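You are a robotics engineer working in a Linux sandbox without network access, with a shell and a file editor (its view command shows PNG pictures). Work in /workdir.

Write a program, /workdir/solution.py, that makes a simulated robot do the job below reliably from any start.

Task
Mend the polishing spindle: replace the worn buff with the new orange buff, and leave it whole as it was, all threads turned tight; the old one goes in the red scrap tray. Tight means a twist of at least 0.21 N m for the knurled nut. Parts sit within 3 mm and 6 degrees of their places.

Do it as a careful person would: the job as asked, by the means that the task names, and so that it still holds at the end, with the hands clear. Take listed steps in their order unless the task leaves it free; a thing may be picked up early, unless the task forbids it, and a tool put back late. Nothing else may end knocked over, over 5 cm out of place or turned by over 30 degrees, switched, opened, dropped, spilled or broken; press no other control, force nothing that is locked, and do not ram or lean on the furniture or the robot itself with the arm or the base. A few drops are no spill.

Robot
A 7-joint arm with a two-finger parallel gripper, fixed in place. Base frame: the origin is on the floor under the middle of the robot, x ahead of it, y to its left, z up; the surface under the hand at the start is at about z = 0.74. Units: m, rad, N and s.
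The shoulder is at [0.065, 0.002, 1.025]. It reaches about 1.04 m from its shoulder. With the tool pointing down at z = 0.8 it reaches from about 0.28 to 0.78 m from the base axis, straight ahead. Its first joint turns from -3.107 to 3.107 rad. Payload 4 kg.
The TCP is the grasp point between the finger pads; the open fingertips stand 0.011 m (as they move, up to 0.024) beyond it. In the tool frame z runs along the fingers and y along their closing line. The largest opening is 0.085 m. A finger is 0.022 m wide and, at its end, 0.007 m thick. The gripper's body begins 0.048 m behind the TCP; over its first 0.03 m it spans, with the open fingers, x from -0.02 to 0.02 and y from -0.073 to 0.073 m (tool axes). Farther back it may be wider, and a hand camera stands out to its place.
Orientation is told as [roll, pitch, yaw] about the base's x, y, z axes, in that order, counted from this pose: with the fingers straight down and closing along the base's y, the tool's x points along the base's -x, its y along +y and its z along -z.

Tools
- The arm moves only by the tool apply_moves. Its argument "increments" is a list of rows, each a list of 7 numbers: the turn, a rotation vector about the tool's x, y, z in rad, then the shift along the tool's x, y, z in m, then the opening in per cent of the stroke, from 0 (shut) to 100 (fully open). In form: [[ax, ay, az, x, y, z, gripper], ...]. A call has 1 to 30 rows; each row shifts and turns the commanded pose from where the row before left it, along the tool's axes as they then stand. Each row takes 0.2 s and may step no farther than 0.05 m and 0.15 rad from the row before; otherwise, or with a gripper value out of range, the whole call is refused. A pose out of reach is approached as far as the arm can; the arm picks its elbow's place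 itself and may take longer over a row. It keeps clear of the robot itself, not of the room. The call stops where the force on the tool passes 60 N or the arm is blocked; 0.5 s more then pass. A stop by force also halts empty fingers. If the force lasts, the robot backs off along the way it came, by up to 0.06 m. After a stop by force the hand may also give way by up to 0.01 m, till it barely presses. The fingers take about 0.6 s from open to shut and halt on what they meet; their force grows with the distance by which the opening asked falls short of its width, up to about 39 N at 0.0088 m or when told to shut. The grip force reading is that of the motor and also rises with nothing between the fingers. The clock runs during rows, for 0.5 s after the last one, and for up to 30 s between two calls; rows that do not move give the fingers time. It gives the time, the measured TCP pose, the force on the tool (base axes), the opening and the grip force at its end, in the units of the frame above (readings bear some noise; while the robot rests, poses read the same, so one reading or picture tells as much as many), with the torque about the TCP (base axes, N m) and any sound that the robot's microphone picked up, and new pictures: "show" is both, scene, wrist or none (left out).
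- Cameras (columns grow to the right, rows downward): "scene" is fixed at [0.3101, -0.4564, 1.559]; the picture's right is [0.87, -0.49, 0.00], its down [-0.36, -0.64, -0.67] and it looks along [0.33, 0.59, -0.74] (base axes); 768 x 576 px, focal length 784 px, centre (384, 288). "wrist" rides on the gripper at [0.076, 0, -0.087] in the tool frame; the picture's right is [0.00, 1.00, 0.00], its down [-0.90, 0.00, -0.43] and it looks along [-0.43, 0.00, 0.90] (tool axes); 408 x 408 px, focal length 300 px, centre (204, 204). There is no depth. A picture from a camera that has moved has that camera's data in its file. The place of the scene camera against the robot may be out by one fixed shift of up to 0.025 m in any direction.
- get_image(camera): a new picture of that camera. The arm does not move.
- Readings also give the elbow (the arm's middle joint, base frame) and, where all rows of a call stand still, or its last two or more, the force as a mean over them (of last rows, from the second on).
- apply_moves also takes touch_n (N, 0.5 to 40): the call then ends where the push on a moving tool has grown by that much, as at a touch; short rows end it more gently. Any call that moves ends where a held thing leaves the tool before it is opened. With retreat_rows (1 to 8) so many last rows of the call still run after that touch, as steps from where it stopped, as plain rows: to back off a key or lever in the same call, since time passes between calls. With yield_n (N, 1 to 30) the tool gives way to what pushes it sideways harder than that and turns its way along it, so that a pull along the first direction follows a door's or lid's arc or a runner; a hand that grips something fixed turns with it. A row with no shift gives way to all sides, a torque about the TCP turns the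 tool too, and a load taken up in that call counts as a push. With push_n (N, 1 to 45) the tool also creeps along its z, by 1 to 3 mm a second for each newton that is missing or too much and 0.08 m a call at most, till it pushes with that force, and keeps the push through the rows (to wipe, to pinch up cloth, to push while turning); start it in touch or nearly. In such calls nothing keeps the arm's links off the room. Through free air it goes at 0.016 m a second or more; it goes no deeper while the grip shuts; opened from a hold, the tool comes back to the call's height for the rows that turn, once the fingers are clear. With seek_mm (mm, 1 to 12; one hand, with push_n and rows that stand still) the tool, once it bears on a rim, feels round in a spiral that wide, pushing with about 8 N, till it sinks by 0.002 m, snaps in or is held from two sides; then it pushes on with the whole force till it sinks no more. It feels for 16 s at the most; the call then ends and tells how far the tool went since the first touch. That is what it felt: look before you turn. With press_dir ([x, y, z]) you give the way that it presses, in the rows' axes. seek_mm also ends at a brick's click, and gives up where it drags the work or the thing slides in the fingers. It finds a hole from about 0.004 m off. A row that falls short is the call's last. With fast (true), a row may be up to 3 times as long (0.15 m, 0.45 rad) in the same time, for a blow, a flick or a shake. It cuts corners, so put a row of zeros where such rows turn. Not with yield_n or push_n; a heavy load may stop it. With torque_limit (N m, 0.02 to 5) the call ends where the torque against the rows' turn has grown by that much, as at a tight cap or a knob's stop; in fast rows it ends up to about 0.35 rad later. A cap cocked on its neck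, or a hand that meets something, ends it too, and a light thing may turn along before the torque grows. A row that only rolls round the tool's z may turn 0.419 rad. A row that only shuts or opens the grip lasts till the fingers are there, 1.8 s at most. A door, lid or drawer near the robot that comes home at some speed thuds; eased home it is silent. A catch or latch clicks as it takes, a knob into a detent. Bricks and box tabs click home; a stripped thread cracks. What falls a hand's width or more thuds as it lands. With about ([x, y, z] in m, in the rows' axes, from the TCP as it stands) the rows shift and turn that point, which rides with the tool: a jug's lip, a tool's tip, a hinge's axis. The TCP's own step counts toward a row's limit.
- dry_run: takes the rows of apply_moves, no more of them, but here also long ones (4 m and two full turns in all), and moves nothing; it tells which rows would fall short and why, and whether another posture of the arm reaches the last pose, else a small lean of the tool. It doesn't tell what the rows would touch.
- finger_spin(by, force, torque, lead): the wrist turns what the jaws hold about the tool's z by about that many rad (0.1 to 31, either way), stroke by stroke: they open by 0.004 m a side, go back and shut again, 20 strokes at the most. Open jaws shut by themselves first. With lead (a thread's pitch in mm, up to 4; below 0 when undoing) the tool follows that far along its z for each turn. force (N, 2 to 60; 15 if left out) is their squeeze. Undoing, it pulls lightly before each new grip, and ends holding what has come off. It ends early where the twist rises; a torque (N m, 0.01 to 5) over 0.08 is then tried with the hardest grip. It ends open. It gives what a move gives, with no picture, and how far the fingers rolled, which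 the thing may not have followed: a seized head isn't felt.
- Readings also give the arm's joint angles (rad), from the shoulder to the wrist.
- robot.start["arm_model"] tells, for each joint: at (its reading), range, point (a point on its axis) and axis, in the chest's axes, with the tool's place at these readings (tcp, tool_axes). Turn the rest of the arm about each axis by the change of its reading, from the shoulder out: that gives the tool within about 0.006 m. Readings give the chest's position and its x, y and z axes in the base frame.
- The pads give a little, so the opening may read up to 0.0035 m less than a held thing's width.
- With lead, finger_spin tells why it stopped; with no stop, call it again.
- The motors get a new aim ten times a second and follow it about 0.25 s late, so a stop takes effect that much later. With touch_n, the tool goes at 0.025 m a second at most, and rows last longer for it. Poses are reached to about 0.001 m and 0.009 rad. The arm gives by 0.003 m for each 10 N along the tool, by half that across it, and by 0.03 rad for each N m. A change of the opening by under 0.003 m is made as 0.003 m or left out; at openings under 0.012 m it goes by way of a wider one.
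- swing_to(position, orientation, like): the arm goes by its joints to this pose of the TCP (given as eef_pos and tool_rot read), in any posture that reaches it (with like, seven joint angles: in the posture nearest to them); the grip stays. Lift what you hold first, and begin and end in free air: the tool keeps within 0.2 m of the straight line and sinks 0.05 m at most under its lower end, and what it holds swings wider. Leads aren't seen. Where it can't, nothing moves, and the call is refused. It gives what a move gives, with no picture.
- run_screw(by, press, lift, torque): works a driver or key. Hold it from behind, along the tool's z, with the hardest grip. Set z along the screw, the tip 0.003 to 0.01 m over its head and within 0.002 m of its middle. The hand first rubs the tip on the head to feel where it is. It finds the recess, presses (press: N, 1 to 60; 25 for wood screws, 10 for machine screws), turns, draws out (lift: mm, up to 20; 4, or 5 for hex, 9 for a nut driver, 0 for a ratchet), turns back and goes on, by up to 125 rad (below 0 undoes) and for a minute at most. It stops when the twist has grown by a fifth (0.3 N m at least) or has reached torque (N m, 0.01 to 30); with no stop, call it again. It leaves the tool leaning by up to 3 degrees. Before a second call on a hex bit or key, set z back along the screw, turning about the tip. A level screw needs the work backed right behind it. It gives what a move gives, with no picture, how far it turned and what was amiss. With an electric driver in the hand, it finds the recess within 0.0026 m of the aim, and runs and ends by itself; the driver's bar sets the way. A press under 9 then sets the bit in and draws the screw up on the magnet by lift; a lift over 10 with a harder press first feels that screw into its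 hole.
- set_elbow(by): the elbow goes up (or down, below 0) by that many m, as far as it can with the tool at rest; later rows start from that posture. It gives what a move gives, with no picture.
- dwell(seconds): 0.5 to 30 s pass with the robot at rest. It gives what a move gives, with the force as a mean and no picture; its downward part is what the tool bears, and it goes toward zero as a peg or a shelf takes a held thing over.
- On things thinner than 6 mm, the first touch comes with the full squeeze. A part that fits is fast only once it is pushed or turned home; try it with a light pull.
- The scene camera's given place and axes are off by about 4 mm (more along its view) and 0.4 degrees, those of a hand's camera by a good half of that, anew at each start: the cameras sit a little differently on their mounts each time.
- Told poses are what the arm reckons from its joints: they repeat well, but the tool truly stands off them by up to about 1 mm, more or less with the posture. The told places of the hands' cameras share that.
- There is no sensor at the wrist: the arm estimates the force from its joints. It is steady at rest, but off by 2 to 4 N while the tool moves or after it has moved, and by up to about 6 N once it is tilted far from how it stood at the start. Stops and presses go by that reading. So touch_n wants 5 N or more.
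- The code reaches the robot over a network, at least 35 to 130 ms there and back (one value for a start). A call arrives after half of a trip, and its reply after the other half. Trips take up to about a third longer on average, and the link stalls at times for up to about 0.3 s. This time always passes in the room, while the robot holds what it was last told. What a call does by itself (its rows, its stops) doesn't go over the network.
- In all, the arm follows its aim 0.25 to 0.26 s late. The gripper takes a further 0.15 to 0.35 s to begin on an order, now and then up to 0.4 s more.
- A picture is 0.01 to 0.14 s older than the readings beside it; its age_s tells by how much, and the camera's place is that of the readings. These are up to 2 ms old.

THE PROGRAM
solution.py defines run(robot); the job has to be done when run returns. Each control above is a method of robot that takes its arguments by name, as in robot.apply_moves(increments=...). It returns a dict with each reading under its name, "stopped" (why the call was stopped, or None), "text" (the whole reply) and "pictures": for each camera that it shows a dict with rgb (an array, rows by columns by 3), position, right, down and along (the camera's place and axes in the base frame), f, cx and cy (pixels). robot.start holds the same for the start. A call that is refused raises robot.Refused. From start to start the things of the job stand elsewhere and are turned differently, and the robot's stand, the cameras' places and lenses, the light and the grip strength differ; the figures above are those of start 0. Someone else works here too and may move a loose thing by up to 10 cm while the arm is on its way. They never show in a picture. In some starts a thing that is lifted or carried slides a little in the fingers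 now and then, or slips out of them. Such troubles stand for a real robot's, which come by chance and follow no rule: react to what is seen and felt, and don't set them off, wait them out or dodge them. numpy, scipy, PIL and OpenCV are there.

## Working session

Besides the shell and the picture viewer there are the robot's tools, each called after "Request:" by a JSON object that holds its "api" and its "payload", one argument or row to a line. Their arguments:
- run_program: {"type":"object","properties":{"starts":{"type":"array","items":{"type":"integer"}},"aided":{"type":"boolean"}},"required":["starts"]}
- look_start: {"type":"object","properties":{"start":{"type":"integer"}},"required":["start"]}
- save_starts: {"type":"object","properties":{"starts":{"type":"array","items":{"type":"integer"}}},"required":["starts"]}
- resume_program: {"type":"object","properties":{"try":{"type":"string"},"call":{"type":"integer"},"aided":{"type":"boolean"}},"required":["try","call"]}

Start 0 reads:
t: 0.0
eef_pos: [0.3686, 0.0734, 1.1525]
tool_rot: [-0.002, -0.002, 0.002]
contact_force: [0.0, 0.0, 0.0]
torque: [0.0, 0.0, 0.0]
finger_gap: 0.0853
finger_force: 0.1
joint angles: [2.021, -0.382, 1.288, 1.538, 0.372, 1.705, 2.443]
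elbow: [0.1352, -0.1319, 1.4179]
chest position: [0.0, -0.0, 1.0247]
chest axes: [[1.0, -0.0002, 0.0], [0.0002, 1.0, 0.0], [0.0, 0.0, 1.0]]
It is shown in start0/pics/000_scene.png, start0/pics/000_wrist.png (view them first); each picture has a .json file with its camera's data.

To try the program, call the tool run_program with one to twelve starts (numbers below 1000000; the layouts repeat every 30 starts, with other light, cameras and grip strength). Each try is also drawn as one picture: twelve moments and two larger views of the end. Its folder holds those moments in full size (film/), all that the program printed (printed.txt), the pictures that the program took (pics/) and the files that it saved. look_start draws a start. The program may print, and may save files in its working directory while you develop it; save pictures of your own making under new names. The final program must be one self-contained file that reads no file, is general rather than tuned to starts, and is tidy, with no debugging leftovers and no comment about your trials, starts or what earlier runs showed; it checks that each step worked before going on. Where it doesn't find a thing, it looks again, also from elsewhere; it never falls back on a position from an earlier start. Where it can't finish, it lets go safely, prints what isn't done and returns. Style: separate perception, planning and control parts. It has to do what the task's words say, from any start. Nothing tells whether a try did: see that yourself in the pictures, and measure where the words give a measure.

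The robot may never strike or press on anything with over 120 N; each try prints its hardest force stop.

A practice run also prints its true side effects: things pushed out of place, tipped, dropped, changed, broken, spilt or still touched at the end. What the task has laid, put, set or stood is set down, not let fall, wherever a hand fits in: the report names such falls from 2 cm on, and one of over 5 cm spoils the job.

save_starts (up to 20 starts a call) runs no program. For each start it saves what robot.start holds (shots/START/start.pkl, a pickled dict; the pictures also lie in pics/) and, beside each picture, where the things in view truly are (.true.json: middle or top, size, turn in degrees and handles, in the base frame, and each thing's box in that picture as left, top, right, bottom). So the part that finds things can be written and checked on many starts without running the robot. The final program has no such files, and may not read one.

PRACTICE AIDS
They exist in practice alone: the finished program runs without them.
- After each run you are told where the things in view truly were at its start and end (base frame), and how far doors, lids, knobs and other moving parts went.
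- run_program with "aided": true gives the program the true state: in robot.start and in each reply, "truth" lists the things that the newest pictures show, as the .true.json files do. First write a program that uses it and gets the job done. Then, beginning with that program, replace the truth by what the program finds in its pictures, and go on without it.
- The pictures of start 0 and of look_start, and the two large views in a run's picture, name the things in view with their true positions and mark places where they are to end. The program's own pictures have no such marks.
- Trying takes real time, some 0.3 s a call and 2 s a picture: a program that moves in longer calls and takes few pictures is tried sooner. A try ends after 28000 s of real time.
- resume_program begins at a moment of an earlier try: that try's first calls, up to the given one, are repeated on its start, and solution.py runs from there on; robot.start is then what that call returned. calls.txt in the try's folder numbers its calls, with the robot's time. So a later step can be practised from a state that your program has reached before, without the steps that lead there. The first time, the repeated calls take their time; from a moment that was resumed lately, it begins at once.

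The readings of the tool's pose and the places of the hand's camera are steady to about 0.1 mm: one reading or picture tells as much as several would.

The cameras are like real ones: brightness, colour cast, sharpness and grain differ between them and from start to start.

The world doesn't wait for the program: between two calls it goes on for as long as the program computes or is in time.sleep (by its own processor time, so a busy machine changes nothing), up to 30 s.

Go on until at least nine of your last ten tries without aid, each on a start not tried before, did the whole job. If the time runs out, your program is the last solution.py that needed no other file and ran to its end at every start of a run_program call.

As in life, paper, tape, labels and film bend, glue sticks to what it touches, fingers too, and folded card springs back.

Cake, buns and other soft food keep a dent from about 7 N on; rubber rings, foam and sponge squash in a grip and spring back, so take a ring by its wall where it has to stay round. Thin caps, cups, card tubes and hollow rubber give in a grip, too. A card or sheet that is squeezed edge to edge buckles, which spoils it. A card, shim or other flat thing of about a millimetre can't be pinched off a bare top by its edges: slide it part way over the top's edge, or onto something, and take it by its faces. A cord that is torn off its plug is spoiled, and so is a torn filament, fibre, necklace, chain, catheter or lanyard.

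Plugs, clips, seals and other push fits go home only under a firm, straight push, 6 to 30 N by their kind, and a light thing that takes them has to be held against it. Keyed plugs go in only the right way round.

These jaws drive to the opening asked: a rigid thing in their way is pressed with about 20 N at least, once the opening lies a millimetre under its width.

```bash
cd /workdir && ls -laR . | head -50 && cat start0/pics/*.json; nproc; free -g; python3 -c "import sys,numpy,scipy,cv2,PIL; print(sys.version,numpy.__version__,scipy.__version__,cv2.__version__)"
```

```text
.:
total 16
drwxr-xr-x  4 agent agent 4096 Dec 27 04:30 .
drwxr-xr-x 22 root  root  4096 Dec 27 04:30 ..
drwxr-xr-x  2 agent agent 4096 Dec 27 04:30 pics
drwxr-xr-x  3 agent agent 4096 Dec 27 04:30 start0

./pics:
total 8
drwxr-xr-x 2 agent agent 4096 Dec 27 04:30 .
drwxr-xr-x 4 agent agent 4096 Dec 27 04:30 ..

./start0:
total 12
drwxr-xr-x 3 agent agent 4096 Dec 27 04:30 .
drwxr-xr-x 4 agent agent 4096 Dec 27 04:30 ..
drwxr-xr-x 2 agent agent 4096 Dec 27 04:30 pics

./start0/pics:
total 916
drwxr-xr-x 2 agent agent   4096 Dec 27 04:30 .
drwxr-xr-x 3 agent agent   4096 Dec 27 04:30 ..
-rw-r--r-- 1 agent agent    197 Jan  1  1970 000_scene.json
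-rw-r--r-- 1 agent agent 726672 Jan  1  1970 000_scene.png
-rw-r--r-- 1 agent agent    195 Jan  1  1970 000_wrist.json
-rw-r--r-- 1 agent agent 188725 Jan  1  1970 000_wrist.png
{"position": [0.3101, -0.4564, 1.559], "right": [0.8699, -0.4933, 0.0], "down": [-0.3647, -0.643, -0.6734], "along": [0.3322, 0.5858, -0.7392], "f": 783.9, "cx": 384.0, "cy": 288.0, "age_s": 0.113}{"position": [0.2937, 0.0733, 1.2388], "right": [-0.0012, 1.0, -0.0028], "down": [0.9014, 0.0023, 0.4328], "along": [0.4328, -0.002, -0.9015], "f": 299.5, "cx": 204.0, "cy": 204.0, "age_s": 0.05}2
               total        used        free      shared  buff/cache   available
Mem:               3           0           3           0           0           3
Swap:              0           0           0
3.13.15 (main, Aug  5 2026, 12:25:43) [GCC 15.3.0] 2.3.5 1.16.1 4.12.0
```

View /workdir/start0/pics/000_scene.png

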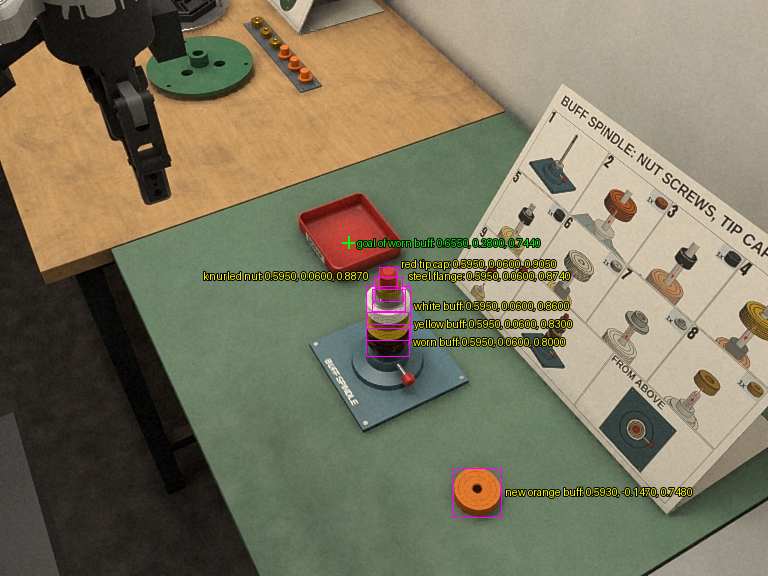

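View /workdir/start0/pics/000_wrist.png

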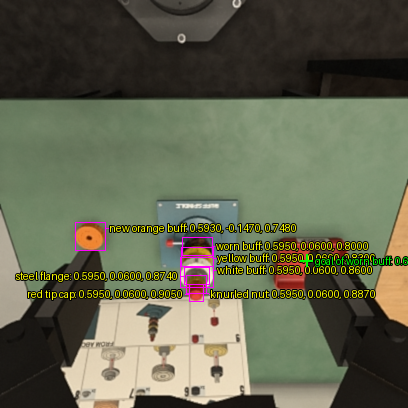

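Request:
{"api": "save_starts", "payload": {
  "starts": [0,1,2,3,4,5,6,7,8,9,10,11,12,13,14,15,16,17,18,19]
}}

```text
shots/0: start.pkl, pics/000_scene.true.json, pics/000_wrist.true.json
shots/1: start.pkl, pics/000_scene.true.json, pics/000_wrist.true.json
shots/2: start.pkl, pics/000_scene.true.json, pics/000_wrist.true.json
shots/3: start.pkl, pics/000_scene.true.json, pics/000_wrist.true.json
shots/4: start.pkl, pics/000_scene.true.json, pics/000_wrist.true.json
shots/5: start.pkl, pics/000_scene.true.json, pics/000_wrist.true.json
shots/6: start.pkl, pics/000_scene.true.json, pics/000_wrist.true.json
shots/7: start.pkl, pics/000_scene.true.json, pics/000_wrist.true.json
shots/8: start.pkl, pics/000_scene.true.json, pics/000_wrist.true.json
shots/9: start.pkl, pics/000_scene.true.json, pics/000_wrist.true.json
shots/10: start.pkl, pics/000_scene.true.json, pics/000_wrist.true.json
shots/11: start.pkl, pics/000_scene.true.json, pics/000_wrist.true.json
shots/12: start.pkl, pics/000_scene.true.json, pics/000_wrist.true.json
shots/13: start.pkl, pics/000_scene.true.json, pics/000_wrist.true.json
shots/14: start.pkl, pics/000_scene.true.json, pics/000_wrist.true.json
shots/15: start.pkl, pics/000_scene.true.json, pics/000_wrist.true.json
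shots/16: start.pkl, pics/000_scene.true.json, pics/000_wrist.true.json
shots/17: start.pkl, pics/000_scene.true.json, pics/000_wrist.true.json
shots/18: start.pkl, pics/000_scene.true.json, pics/000_wrist.true.json
shots/19: start.pkl, pics/000_scene.true.json, pics/000_wrist.true.json
```

```bash
cd /workdir && ls shots/0 shots/0/pics && cat shots/0/pics/000_scene.true.json && echo && cat shots/1/pics/000_scene.true.json && python3 -c "
import pickle
s=pickle.load(open('shots/0/start.pkl','rb'))
for k,v in s.items():
    if k=='pictures':
        for c,p in v.items(): print(c,{a:(b if a!='rgb' else b.shape) for a,b in p.items()})
    else: print(k,repr(v))
"
```

```text
shots/0:
pics
start.pkl

shots/0/pics:
000_scene.json
000_scene.png
000_scene.true.json
000_wrist.json
000_wrist.png
000_wrist.true.json
{"time_s": 0.0, "things": [{"name": "new orange buff", "centre": [0.593, -0.147, 0.748], "size": [0.052, 0.052, 0.016], "yaw": 118.0, "tilt": 0, "foot_top_z": [0.74, 0.756], "box": [453, 468, 501, 517]}, {"name": "yellow buff", "centre": [0.595, 0.06, 0.83], "size": [0.052, 0.052, 0.016], "yaw": -90.0, "tilt": 0, "foot_top_z": [0.822, 0.838], "box": [366, 312, 410, 340]}, {"name": "white buff", "centre": [0.595, 0.06, 0.86], "size": [0.052, 0.052, 0.016], "yaw": -90.0, "tilt": 0, "foot_top_z": [0.852, 0.868], "box": [366, 286, 410, 324]}, {"name": "steel flange", "centre": [0.595, 0.06, 0.874], "size": [0.038, 0.038, 0.013], "yaw": -90.0, "tilt": 0, "foot_top_z": [0.868, 0.881], "box": [372, 289, 405, 311]}, {"name": "knurled nut", "centre": [0.595, 0.06, 0.887], "size": [0.03, 0.03, 0.012], "yaw": -90.0, "tilt": 0, "foot_top_z": [0.881, 0.893], "box": [375, 277, 402, 301]}, {"name": "red tip cap", "centre": [0.595, 0.06, 0.905], "size": [0.02, 0.02, 0.019], "yaw": -90.0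, "tilt": 0, "foot_top_z": [0.895, 0.914], "box": [379, 267, 397, 289]}, {"name": "worn buff", "centre": [0.595, 0.06, 0.8], "size": [0.052, 0.052, 0.016], "yaw": -90.0, "tilt": 0, "foot_top_z": [0.792, 0.808], "box": [366, 328, 409, 356]}, {"name": "red scrap tray", "top": [0.655, 0.28, 0.744], "size": [0.12, 0.1], "yaw": -90.0}]}
{"time_s": 0.0, "things": [{"name": "new orange buff", "centre": [0.689, -0.24, 0.748], "size": [0.052, 0.052, 0.016], "yaw": -8.0, "tilt": 0, "foot_top_z": [0.74, 0.756], "box": [570, 485, 620, 531]}, {"name": "black spacer", "centre": [0.595, 0.01, 0.815], "size": [0.026, 0.026, 0.014], "yaw": -90.0, "tilt": 0, "foot_top_z": [0.808, 0.822], "box": [391, 377, 409, 381]}, {"name": "yellow buff", "centre": [0.595, 0.01, 0.83], "size": [0.052, 0.052, 0.016], "yaw": -90.0, "tilt": 0, "foot_top_z": [0.822, 0.838], "box": [379, 351, 421, 378]}, {"name": "black spacer", "centre": [0.595, 0.01, 0.845], "size": [0.026, 0.026, 0.014], "yaw": -90.0, "tilt": 0, "foot_top_z": [0.838, 0.852], "box": [391, 357, 410, 361]}, {"name": "white buff", "centre": [0.595, 0.01, 0.86], "size": [0.052, 0.052, 0.016], "yaw": -90.0, "tilt": 0, "foot_top_z": [0.852, 0.868], "box": [379, 326, 422, 358]}, {"name": "steel flange", "centre": [0.595, 0.01, 0.874], "size": [0.038, 0.038, 0.013], "yaw": -90.0, "tilt": 0, "foot_top_z": [0.868, 0.881], "box": [385, 327, 416, 344]}, {"name": "knurled nut", "centre": [0.595, 0.01, 0.887], "size": [0.03, 0.03, 0.012], "yaw": -90.0, "tilt": 0, "foot_top_z": [0.881, 0.893], "box": [388, 313, 413, 333]}, {"name": "red tip cap", "centre": [0.595, 0.01, 0.905], "size": [0.02, 0.02, 0.019], "yaw": -90.0, "tilt": 0, "foot_top_z": [0.895, 0.914], "box": [392, 300, 409, 320]}, {"name": "worn buff", "centre": [0.595, 0.01, 0.8], "size": [0.052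, 0.052, 0.016], "yaw": -90.0, "tilt": 0, "foot_top_z": [0.792, 0.808], "box": [379, 370, 420, 397]}, {"name": "red scrap tray", "top": [0.655, 0.23, 0.744], "size": [0.12, 0.1], "yaw": -90.0}]}stopped None
text 't: 0.0\neef_pos: [0.3686, 0.0734, 1.1525]\ntool_rot: [-0.002, -0.002, 0.002]\ncontact_force: [0.0, 0.0, 0.0]\ntorque: [0.0, 0.0, 0.0]\nfinger_gap: 0.0853\nfinger_force: 0.1\njoint angles: [2.021, -0.382, 1.288, 1.538, 0.372, 1.705, 2.443]\nelbow: [0.1352, -0.1319, 1.4179]\nchest position: [0.0, -0.0, 1.0247]\nchest axes: [[1.0, -0.0002, 0.0], [0.0002, 1.0, 0.0], [0.0, 0.0, 1.0]]'
t 0.0
eef_pos [0.3686, 0.0734, 1.1525]
tool_rot [-0.002, -0.002, 0.002]
contact_force [0.0, 0.0, 0.0]
torque [0.0, 0.0, 0.0]
finger_gap 0.0853
finger_force 0.1
joint angles [2.021, -0.382, 1.288, 1.538, 0.372, 1.705, 2.443]
elbow [0.1352, -0.1319, 1.4179]
chest position [0.0, -0.0, 1.0247]
chest axes [[1.0, -0.0002, 0.0], [0.0002, 1.0, 0.0], [0.0, 0.0, 1.0]]
scene {'position': array([ 0.3101, -0.4564,  1.559 ]), 'right': array([ 0.8699, -0.4933,  0.    ]), 'down': array([-0.3647, -0.643 , -0.6734]), 'along': array([ 0.3322,  0.5858, -0.7392]), 'f': 783.9, 'cx': 384.0, 'cy': 288.0, 'age_s': 0.113, 'rgb': (576, 768, 3)}
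wrist {'position': array([0.2937, 0.0733, 1.2388]), 'right': array([-0.0012,  1.    , -0.0028]), 'down': array([0.9014, 0.0023, 0.4328]), 'along': array([ 0.4328, -0.002 , -0.9015]), 'f': 299.5, 'cx': 204.0, 'cy': 204.0, 'age_s': 0.05, 'rgb': (408, 408, 3)}
arm_model {'at': [2.02109, -0.38188, 1.28858, 1.53816, 0.37176, 1.70571, 2.44259], 'range': [[-3.05433, 3.05433], [-2.19911, 2.19911], [-3.05433, 3.05433], [0.03491, 2.53073], [-3.05433, 3.05433], [-2.04204, 2.04204], [-3.05433, 3.05433]], 'point': [[0.06, 0.0, -0.1284], [0.0648, 0.0023, 0.0], [0.1047, -0.0655, 0.1952], [0.1347, -0.1317, 0.3927], [0.2885, 0.0059, 0.4229], [0.3686, 0.0737, 0.4371], [0.3686, 0.0735, 0.2697]], 'axis': [[0.0, 0.0, 1.0], [-0.9004, -0.4352, 0.0], [-0.1622, 0.3355, -0.928], [-0.6385, 0.6813, 0.3579], [-0.7572, -0.6393, -0.1339], [-0.6449, 0.7643, -0.0022], [-0.001, 0.002, 1.0]], 'slides': [False, False, False, False, False, False, False], 'tcp': [0.3688, 0.0732, 0.1276], 'tool_axes': [[-1.0, -0.0019, -0.001], [-0.0019, 1.0, -0.002], [0.001, -0.002, -1.0]]}
```

Request:
{"api": "save_starts", "payload": {
  "starts": [20,21,22,23,24,25,26,27,28,29]
}}

```text
shots/20: start.pkl, pics/000_scene.true.json, pics/000_wrist.true.json
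shots/21: start.pkl, pics/000_scene.true.json, pics/000_wrist.true.json
shots/22: start.pkl, pics/000_scene.true.json, pics/000_wrist.true.json
shots/23: start.pkl, pics/000_scene.true.json, pics/000_wrist.true.json
shots/24: start.pkl, pics/000_scene.true.json, pics/000_wrist.true.json
shots/25: start.pkl, pics/000_scene.true.json, pics/000_wrist.true.json
shots/26: start.pkl, pics/000_scene.true.json, pics/000_wrist.true.json
shots/27: start.pkl, pics/000_scene.true.json, pics/000_wrist.true.json
shots/28: start.pkl, pics/000_scene.true.json, pics/000_wrist.true.json
shots/29: start.pkl, pics/000_scene.true.json, pics/000_wrist.true.json
```

```bash
cd /workdir && mkdir -p dev && python3 -c "
import pickle,json,cv2,numpy as np
for i in range(30):
    s=pickle.load(open(f'shots/{i}/start.pkl','rb'))
    t=json.load(open(f'shots/{i}/pics/000_scene.true.json'))['things']
    p=s['pictures']['scene']
    print(i,'eef',s['eef_pos'],s['tool_rot'],'cam',p['position'],p['along'],p['f'], s['pictures']['wrist']['f'], s['chest position'])
    print('    ',[(x['name'],x.get('centre',x.get('top')),x['yaw']) for x in t if x['name'] in('new orange buff','worn buff','red scrap tray','red tip cap')], len(t))
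ims=[pickle.load(open(f'shots/{i}/start.pkl','rb'))['pictures']['scene']['rgb'] for i in range(30)]
for k in range(5):
    m=np.vstack([np.hstack(ims[k*6+r*3:k*6+r*3+3]) for r in range(2)])
    cv2.imwrite(f'dev/m{k}.png',m[:,:,::-1])
im=ims[0]
cv2.imwrite('dev/z0.png',cv2.resize(im[240:440,290:490,::-1],None,fx=5,fy=5,interpolation=cv2.INTER_CUBIC))
cv2.imwrite('dev/z1.png',cv2.resize(im[70:520,440:768,::-1],None,fx=3,fy=3,interpolation=cv2.INTER_CUBIC))
"
```

```text
0 eef [0.3686, 0.0734, 1.1525] [-0.002, -0.002, 0.002] cam [ 0.3101 -0.4564  1.559 ] [ 0.3322  0.5858 -0.7392] 783.9 299.5 [0.0, -0.0, 1.0247]
     [('new orange buff', [0.593, -0.147, 0.748], 118.0), ('red tip cap', [0.595, 0.06, 0.905], -90.0), ('worn buff', [0.595, 0.06, 0.8], -90.0), ('red scrap tray', [0.655, 0.28, 0.744], -90.0)] 8
1 eef [0.3671, 0.0829, 1.1941] [0.0, -0.001, -0.002] cam [ 0.1987 -0.5978  1.3775] [ 0.4611  0.7211 -0.5171] 731.9 299.5 [-0.0001, -0.0, 1.0249]
     [('new orange buff', [0.689, -0.24, 0.748], -8.0), ('red tip cap', [0.595, 0.01, 0.905], -90.0), ('worn buff', [0.595, 0.01, 0.8], -90.0), ('red scrap tray', [0.655, 0.23, 0.744], -90.0)] 10
2 eef [0.4838, 0.2469, 1.1047] [0.0, 0.0, 0.0] cam [ 0.3936 -0.0245  1.7319] [ 0.3184  0.0037 -0.948 ] 791.3 299.5 [0.0, -0.0001, 1.0248]
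     [('new orange buff', [0.695, -0.182, 0.748], -40.0), ('red tip cap', [0.695, -0.04, 0.905], -90.0), ('worn buff', [0.695, -0.04, 0.8], -90.0), ('red scrap tray', [0.755, 0.18, 0.744], -90.0)] 8
3 eef [0.4372, -0.1427, 1.0896] [0.0, 0.0, -0.001] cam [ 0.4419 -0.7307  1.439 ] [ 0.1619  0.7952 -0.5844] 735.2 299.5 [-0.0002, 0.0, 1.0248]
     [('new orange buff', [0.544, -0.197, 0.748], -91.0), ('red tip cap', [0.645, -0.04, 0.905], -90.0), ('worn buff', [0.645, -0.04, 0.8], -90.0), ('red scrap tray', [0.705, 0.18, 0.744], -90.0)] 8
4 eef [0.3519, -0.1333, 1.1657] [0.0, 0.0, 0.0] cam [ 0.3059 -0.4887  1.5758] [ 0.3799  0.5214 -0.7641] 771.4 299.5 [0.0001, 0.0001, 1.0248]
     [('new orange buff', [0.611, -0.174, 0.748], -23.0), ('red tip cap', [0.595, 0.01, 0.905], -90.0), ('worn buff', [0.595, 0.01, 0.8], -90.0), ('red scrap tray', [0.655, 0.23, 0.744], -90.0)] 8
5 eef [0.4597, -0.0136, 1.0895] [0.0, 0.0, 0.001] cam [ 0.3308 -0.5752  1.5548] [ 0.3213  0.6148 -0.7202] 791.3 299.5 [-0.0, 0.0001, 1.0246]
     [('new orange buff', [0.626, -0.225, 0.748], -161.0), ('red tip cap', [0.595, -0.04, 0.905], -90.0), ('worn buff', [0.595, -0.04, 0.8], -90.0), ('red scrap tray', [0.655, 0.18, 0.744], -90.0)] 9
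6 eef [0.3921, 0.2398, 1.1403] [0.0, 0.0, -0.002] cam [ 0.3937 -0.3972  1.5775] [ 0.2986  0.5082 -0.8078] 753.2 299.5 [0.0002, -0.0001, 1.0248]
     [('new orange buff', [0.66, -0.179, 0.748], -109.0), ('red tip cap', [0.645, 0.01, 0.905], -90.0), ('worn buff', [0.645, 0.01, 0.8], -90.0), ('red scrap tray', [0.705, 0.23, 0.744], -90.0)] 8
7 eef [0.3743, 0.0478, 1.1524] [0.0, -0.002, -0.001] cam [ 0.2943 -0.0578  1.7568] [ 0.2822  0.0176 -0.9592] 791.3 299.5 [0.0002, 0.0, 1.0249]
     [('new orange buff', [0.579, -0.125, 0.748], -155.0), ('red tip cap', [0.595, 0.01, 0.905], -90.0), ('worn buff', [0.595, 0.01, 0.8], -90.0), ('red scrap tray', [0.655, 0.23, 0.744], -90.0)] 8
8 eef [0.3584, -0.1142, 1.1899] [0.0, 0.0, 0.002] cam [0.319  0.5865 1.364 ] [ 0.2189 -0.8061 -0.5499] 620.2 299.5 [0.0002, -0.0001, 1.0247]
     [('new orange buff', [0.508, -0.356, 0.748], -4.0), ('red tip cap', [0.545, -0.09, 0.905], -90.0), ('worn buff', [0.545, -0.09, 0.8], -90.0), ('red scrap tray', [0.605, 0.13, 0.744], -90.0)] 9
9 eef [0.3733, 0.0483, 1.1937] [0.0, -0.002, -0.002] cam [ 0.4292 -0.2135  1.7556] [ 0.2135  0.2114 -0.9538] 785.0 299.5 [0.0001, 0.0, 1.0248]
     [('new orange buff', [0.618, -0.134, 0.748], 77.0), ('red tip cap', [0.595, 0.01, 0.905], -90.0), ('worn buff', [0.595, 0.01, 0.8], -90.0), ('red scrap tray', [0.655, 0.23, 0.744], -90.0)] 8
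10 eef [0.2814, -0.2495, 1.1791] [0.0, 0.0, 0.0] cam [ 0.2764 -0.0865  1.7643] [ 0.3438  0.1135 -0.9322] 791.3 299.5 [0.0, 0.0, 1.0247]
     [('new orange buff', [0.727, -0.165, 0.748], 132.0), ('red tip cap', [0.595, -0.04, 0.905], -90.0), ('worn buff', [0.595, -0.04, 0.8], -90.0), ('red scrap tray', [0.655, 0.18, 0.744], -90.0)] 8
11 eef [0.3987, -0.2302, 1.1431] [-0.002, -0.002, 0.0] cam [ 0.3705 -0.0908  1.7016] [ 0.291   0.0724 -0.954 ] 791.3 299.5 [-0.0001, 0.0001, 1.0248]
     [('new orange buff', [0.709, -0.217, 0.748], 103.0), ('red tip cap', [0.645, -0.09, 0.905], -90.0), ('worn buff', [0.645, -0.09, 0.8], -90.0), ('red scrap tray', [0.705, 0.13, 0.744], -90.0)] 8
12 eef [0.263, -0.2695, 1.1247] [0.0, 0.0, -0.002] cam [0.2774 0.0605 1.7757] [ 0.4366 -0.0708 -0.8969] 791.3 299.5 [0.0, -0.0001, 1.0248]
     [('new orange buff', [0.814, -0.141, 0.748], 36.0), ('red tip cap', [0.695, -0.04, 0.905], -90.0), ('worn buff', [0.695, -0.04, 0.8], -90.0), ('red scrap tray', [0.755, 0.18, 0.744], -90.0)] 9
13 eef [0.3689, 0.077, 1.1946] [0.004, -0.002, 0.0] cam [ 0.3691 -0.1518  1.7134] [ 0.2823  0.1544 -0.9468] 655.5 299.5 [0.0001, -0.0001, 1.0248]
     [('new orange buff', [0.664, -0.228, 0.748], 122.0), ('red tip cap', [0.695, 0.01, 0.905], -90.0), ('worn buff', [0.695, 0.01, 0.8], -90.0), ('red scrap tray', [0.755, 0.23, 0.744], -90.0)] 8
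14 eef [0.4382, 0.0242, 1.0992] [0.0, 0.0, 0.0] cam [0.3584 0.0864 1.7418] [ 3.503e-01 -5.000e-04 -9.366e-01] 791.3 299.5 [-0.0002, 0.0002, 1.0248]
     [('new orange buff', [0.74, -0.1, 0.748], -12.0), ('red tip cap', [0.645, 0.06, 0.905], -90.0), ('worn buff', [0.645, 0.06, 0.8], -90.0), ('red scrap tray', [0.705, 0.28, 0.744], -90.0)] 8
15 eef [0.3745, 0.0362, 1.1709] [0.0, 0.0, 0.0] cam [ 0.303  -0.7315  1.801 ] [ 0.3381  0.6005 -0.7246] 791.3 299.5 [-0.0001, 0.0, 1.0247]
     [('new orange buff', [0.809, -0.203, 0.748], -109.0), ('red tip cap', [0.695, -0.04, 0.905], -90.0), ('worn buff', [0.695, -0.04, 0.8], -90.0), ('red scrap tray', [0.755, 0.18, 0.744], -90.0)] 8
16 eef [0.4547, -0.0715, 1.1381] [0.0, -0.002, 0.0] cam [0.3335 0.27   1.7413] [ 0.2474 -0.1441 -0.9582] 736.4 299.5 [-0.0001, -0.0, 1.0249]
     [('new orange buff', [0.693, -0.056, 0.748], -17.0), ('red tip cap', [0.545, 0.11, 0.905], -90.0), ('worn buff', [0.545, 0.11, 0.8], -90.0), ('red scrap tray', [0.605, 0.33, 0.744], -90.0)] 8
17 eef [0.3614, -0.1042, 1.1748] [0.0, 0.002, 0.0] cam [0.258  0.2106 1.7561] [ 0.3901 -0.202  -0.8983] 791.3 299.5 [0.0001, -0.0, 1.0249]
     [('new orange buff', [0.522, -0.04, 0.748], 77.0), ('red tip cap', [0.645, 0.06, 0.905], -90.0), ('worn buff', [0.645, 0.06, 0.8], -90.0), ('red scrap tray', [0.705, 0.28, 0.744], -90.0)] 8
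18 eef [0.4271, 0.1699, 1.1725] [0.0, 0.0, 0.0] cam [ 0.2373 -0.0722  1.7537] [ 0.3197  0.0469 -0.9464] 791.3 299.5 [-0.0, -0.0, 1.0248]
     [('new orange buff', [0.668, -0.219, 0.748], -139.0), ('red tip cap', [0.545, -0.04, 0.905], -90.0), ('worn buff', [0.545, -0.04, 0.8], -90.0), ('red scrap tray', [0.605, 0.18, 0.744], -90.0)] 8
19 eef [0.3468, 0.1433, 1.1673] [0.0, 0.002, 0.002] cam [ 0.2379 -0.1015  1.7522] [ 0.3135  0.0751 -0.9466] 616.0 299.5 [-0.0, -0.0001, 1.0248]
     [('new orange buff', [0.442, -0.07, 0.748], -79.0), ('red tip cap', [0.595, 0.01, 0.905], -90.0), ('worn buff', [0.595, 0.01, 0.8], -90.0), ('red scrap tray', [0.655, 0.23, 0.744], -90.0)] 8
20 eef [0.4209, 0.1851, 1.1871] [0.002, 0.0, 0.002] cam [ 0.1164 -0.623   1.7469] [ 0.3466  0.6265 -0.6981] 791.3 299.5 [0.0, -0.0001, 1.0248]
     [('new orange buff', [0.614, -0.085, 0.748], -40.0), ('red tip cap', [0.545, 0.06, 0.905], -90.0), ('worn buff', [0.545, 0.06, 0.8], -90.0), ('red scrap tray', [0.605, 0.28, 0.744], -90.0)] 8
21 eef [0.452, -0.302, 1.1109] [0.0, 0.0, 0.0] cam [0.1218 0.3467 1.5426] [ 0.494  -0.4664 -0.7337] 783.4 299.5 [-0.0001, 0.0, 1.0249]
     [('new orange buff', [0.616, -0.179, 0.748], -46.0), ('red tip cap', [0.545, -0.04, 0.905], -90.0), ('worn buff', [0.545, -0.04, 0.8], -90.0), ('red scrap tray', [0.605, 0.18, 0.744], -90.0)] 9
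22 eef [0.4406, 0.1288, 1.1278] [-0.002, 0.0, 0.002] cam [ 0.301  -0.1313  1.7263] [ 0.3394  0.0905 -0.9363] 791.3 299.5 [-0.0, -0.0, 1.0248]
     [('new orange buff', [0.607, -0.166, 0.748], -160.0), ('red tip cap', [0.645, 0.01, 0.905], -90.0), ('worn buff', [0.645, 0.01, 0.8], -90.0), ('red scrap tray', [0.705, 0.23, 0.744], -90.0)] 8
23 eef [0.3692, -0.07, 1.1657] [0.0, 0.002, 0.0] cam [0.3374 0.0091 1.7156] [ 0.3635 -0.0044 -0.9316] 791.3 299.5 [-0.0003, -0.0, 1.0249]
     [('new orange buff', [0.726, -0.173, 0.748], 148.0), ('red tip cap', [0.645, -0.04, 0.905], -90.0), ('worn buff', [0.645, -0.04, 0.8], -90.0), ('red scrap tray', [0.705, 0.18, 0.744], -90.0)] 8
24 eef [0.3803, 0.2585, 1.1381] [0.0, 0.0, 0.0] cam [0.2473 0.0117 1.8196] [ 0.2333 -0.0127 -0.9723] 736.7 299.5 [0.0, -0.0001, 1.0246]
     [('new orange buff', [0.421, -0.174, 0.748], -121.0), ('red tip cap', [0.545, 0.01, 0.905], -90.0), ('worn buff', [0.545, 0.01, 0.8], -90.0), ('red scrap tray', [0.605, 0.23, 0.744], -90.0)] 8
25 eef [0.3777, -0.2623, 1.1363] [0.0, -0.002, -0.002] cam [0.3195 0.6062 1.4599] [ 0.3702 -0.6776 -0.6355] 686.9 299.5 [-0.0001, -0.0001, 1.0248]
     [('new orange buff', [0.671, -0.165, 0.748], -72.0), ('red tip cap', [0.645, 0.01, 0.905], -90.0), ('worn buff', [0.645, 0.01, 0.8], -90.0), ('red scrap tray', [0.705, 0.23, 0.744], -90.0)] 8
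26 eef [0.4105, 0.3169, 1.1019] [0.0, 0.0, 0.0] cam [0.1885 0.1144 1.7073] [ 0.3748 -0.0624 -0.925 ] 791.3 299.5 [0.0, 0.0002, 1.0248]
     [('new orange buff', [0.518, -0.103, 0.748], 173.0), ('red tip cap', [0.495, 0.11, 0.905], -90.0), ('worn buff', [0.495, 0.11, 0.8], -90.0), ('red scrap tray', [0.555, 0.33, 0.744], -90.0)] 9
27 eef [0.3539, -0.1284, 1.1551] [0.0, 0.0, 0.0] cam [ 0.2801 -0.4556  1.521 ] [ 0.2895  0.6273 -0.723 ] 791.3 299.5 [0.0001, 0.0, 1.0249]
     [('new orange buff', [0.611, -0.143, 0.748], 177.0), ('red tip cap', [0.545, 0.01, 0.905], -90.0), ('worn buff', [0.545, 0.01, 0.8], -90.0), ('red scrap tray', [0.605, 0.23, 0.744], -90.0)] 8
28 eef [0.4097, -0.1106, 1.1658] [0.0, -0.003, 0.0] cam [0.2    0.56   1.5726] [ 0.4024 -0.5286 -0.7474] 778.2 299.5 [0.0, 0.0, 1.025]
     [('new orange buff', [0.638, -0.074, 0.748], 177.0), ('red tip cap', [0.595, 0.11, 0.905], -90.0), ('worn buff', [0.595, 0.11, 0.8], -90.0), ('red scrap tray', [0.655, 0.33, 0.744], -90.0)] 8
29 eef [0.288, 0.2424, 1.1214] [0.0, 0.0, 0.0] cam [ 0.156  -0.9654  1.5769] [ 0.3395  0.7613 -0.5525] 791.3 299.5 [-0.0001, 0.0001, 1.0249]
     [('new orange buff', [0.499, -0.248, 0.748], 168.0), ('red tip cap', [0.545, -0.04, 0.905], -90.0), ('worn buff', [0.545, -0.04, 0.8], -90.0), ('red scrap tray', [0.605, 0.18, 0.744], -90.0)] 8
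```

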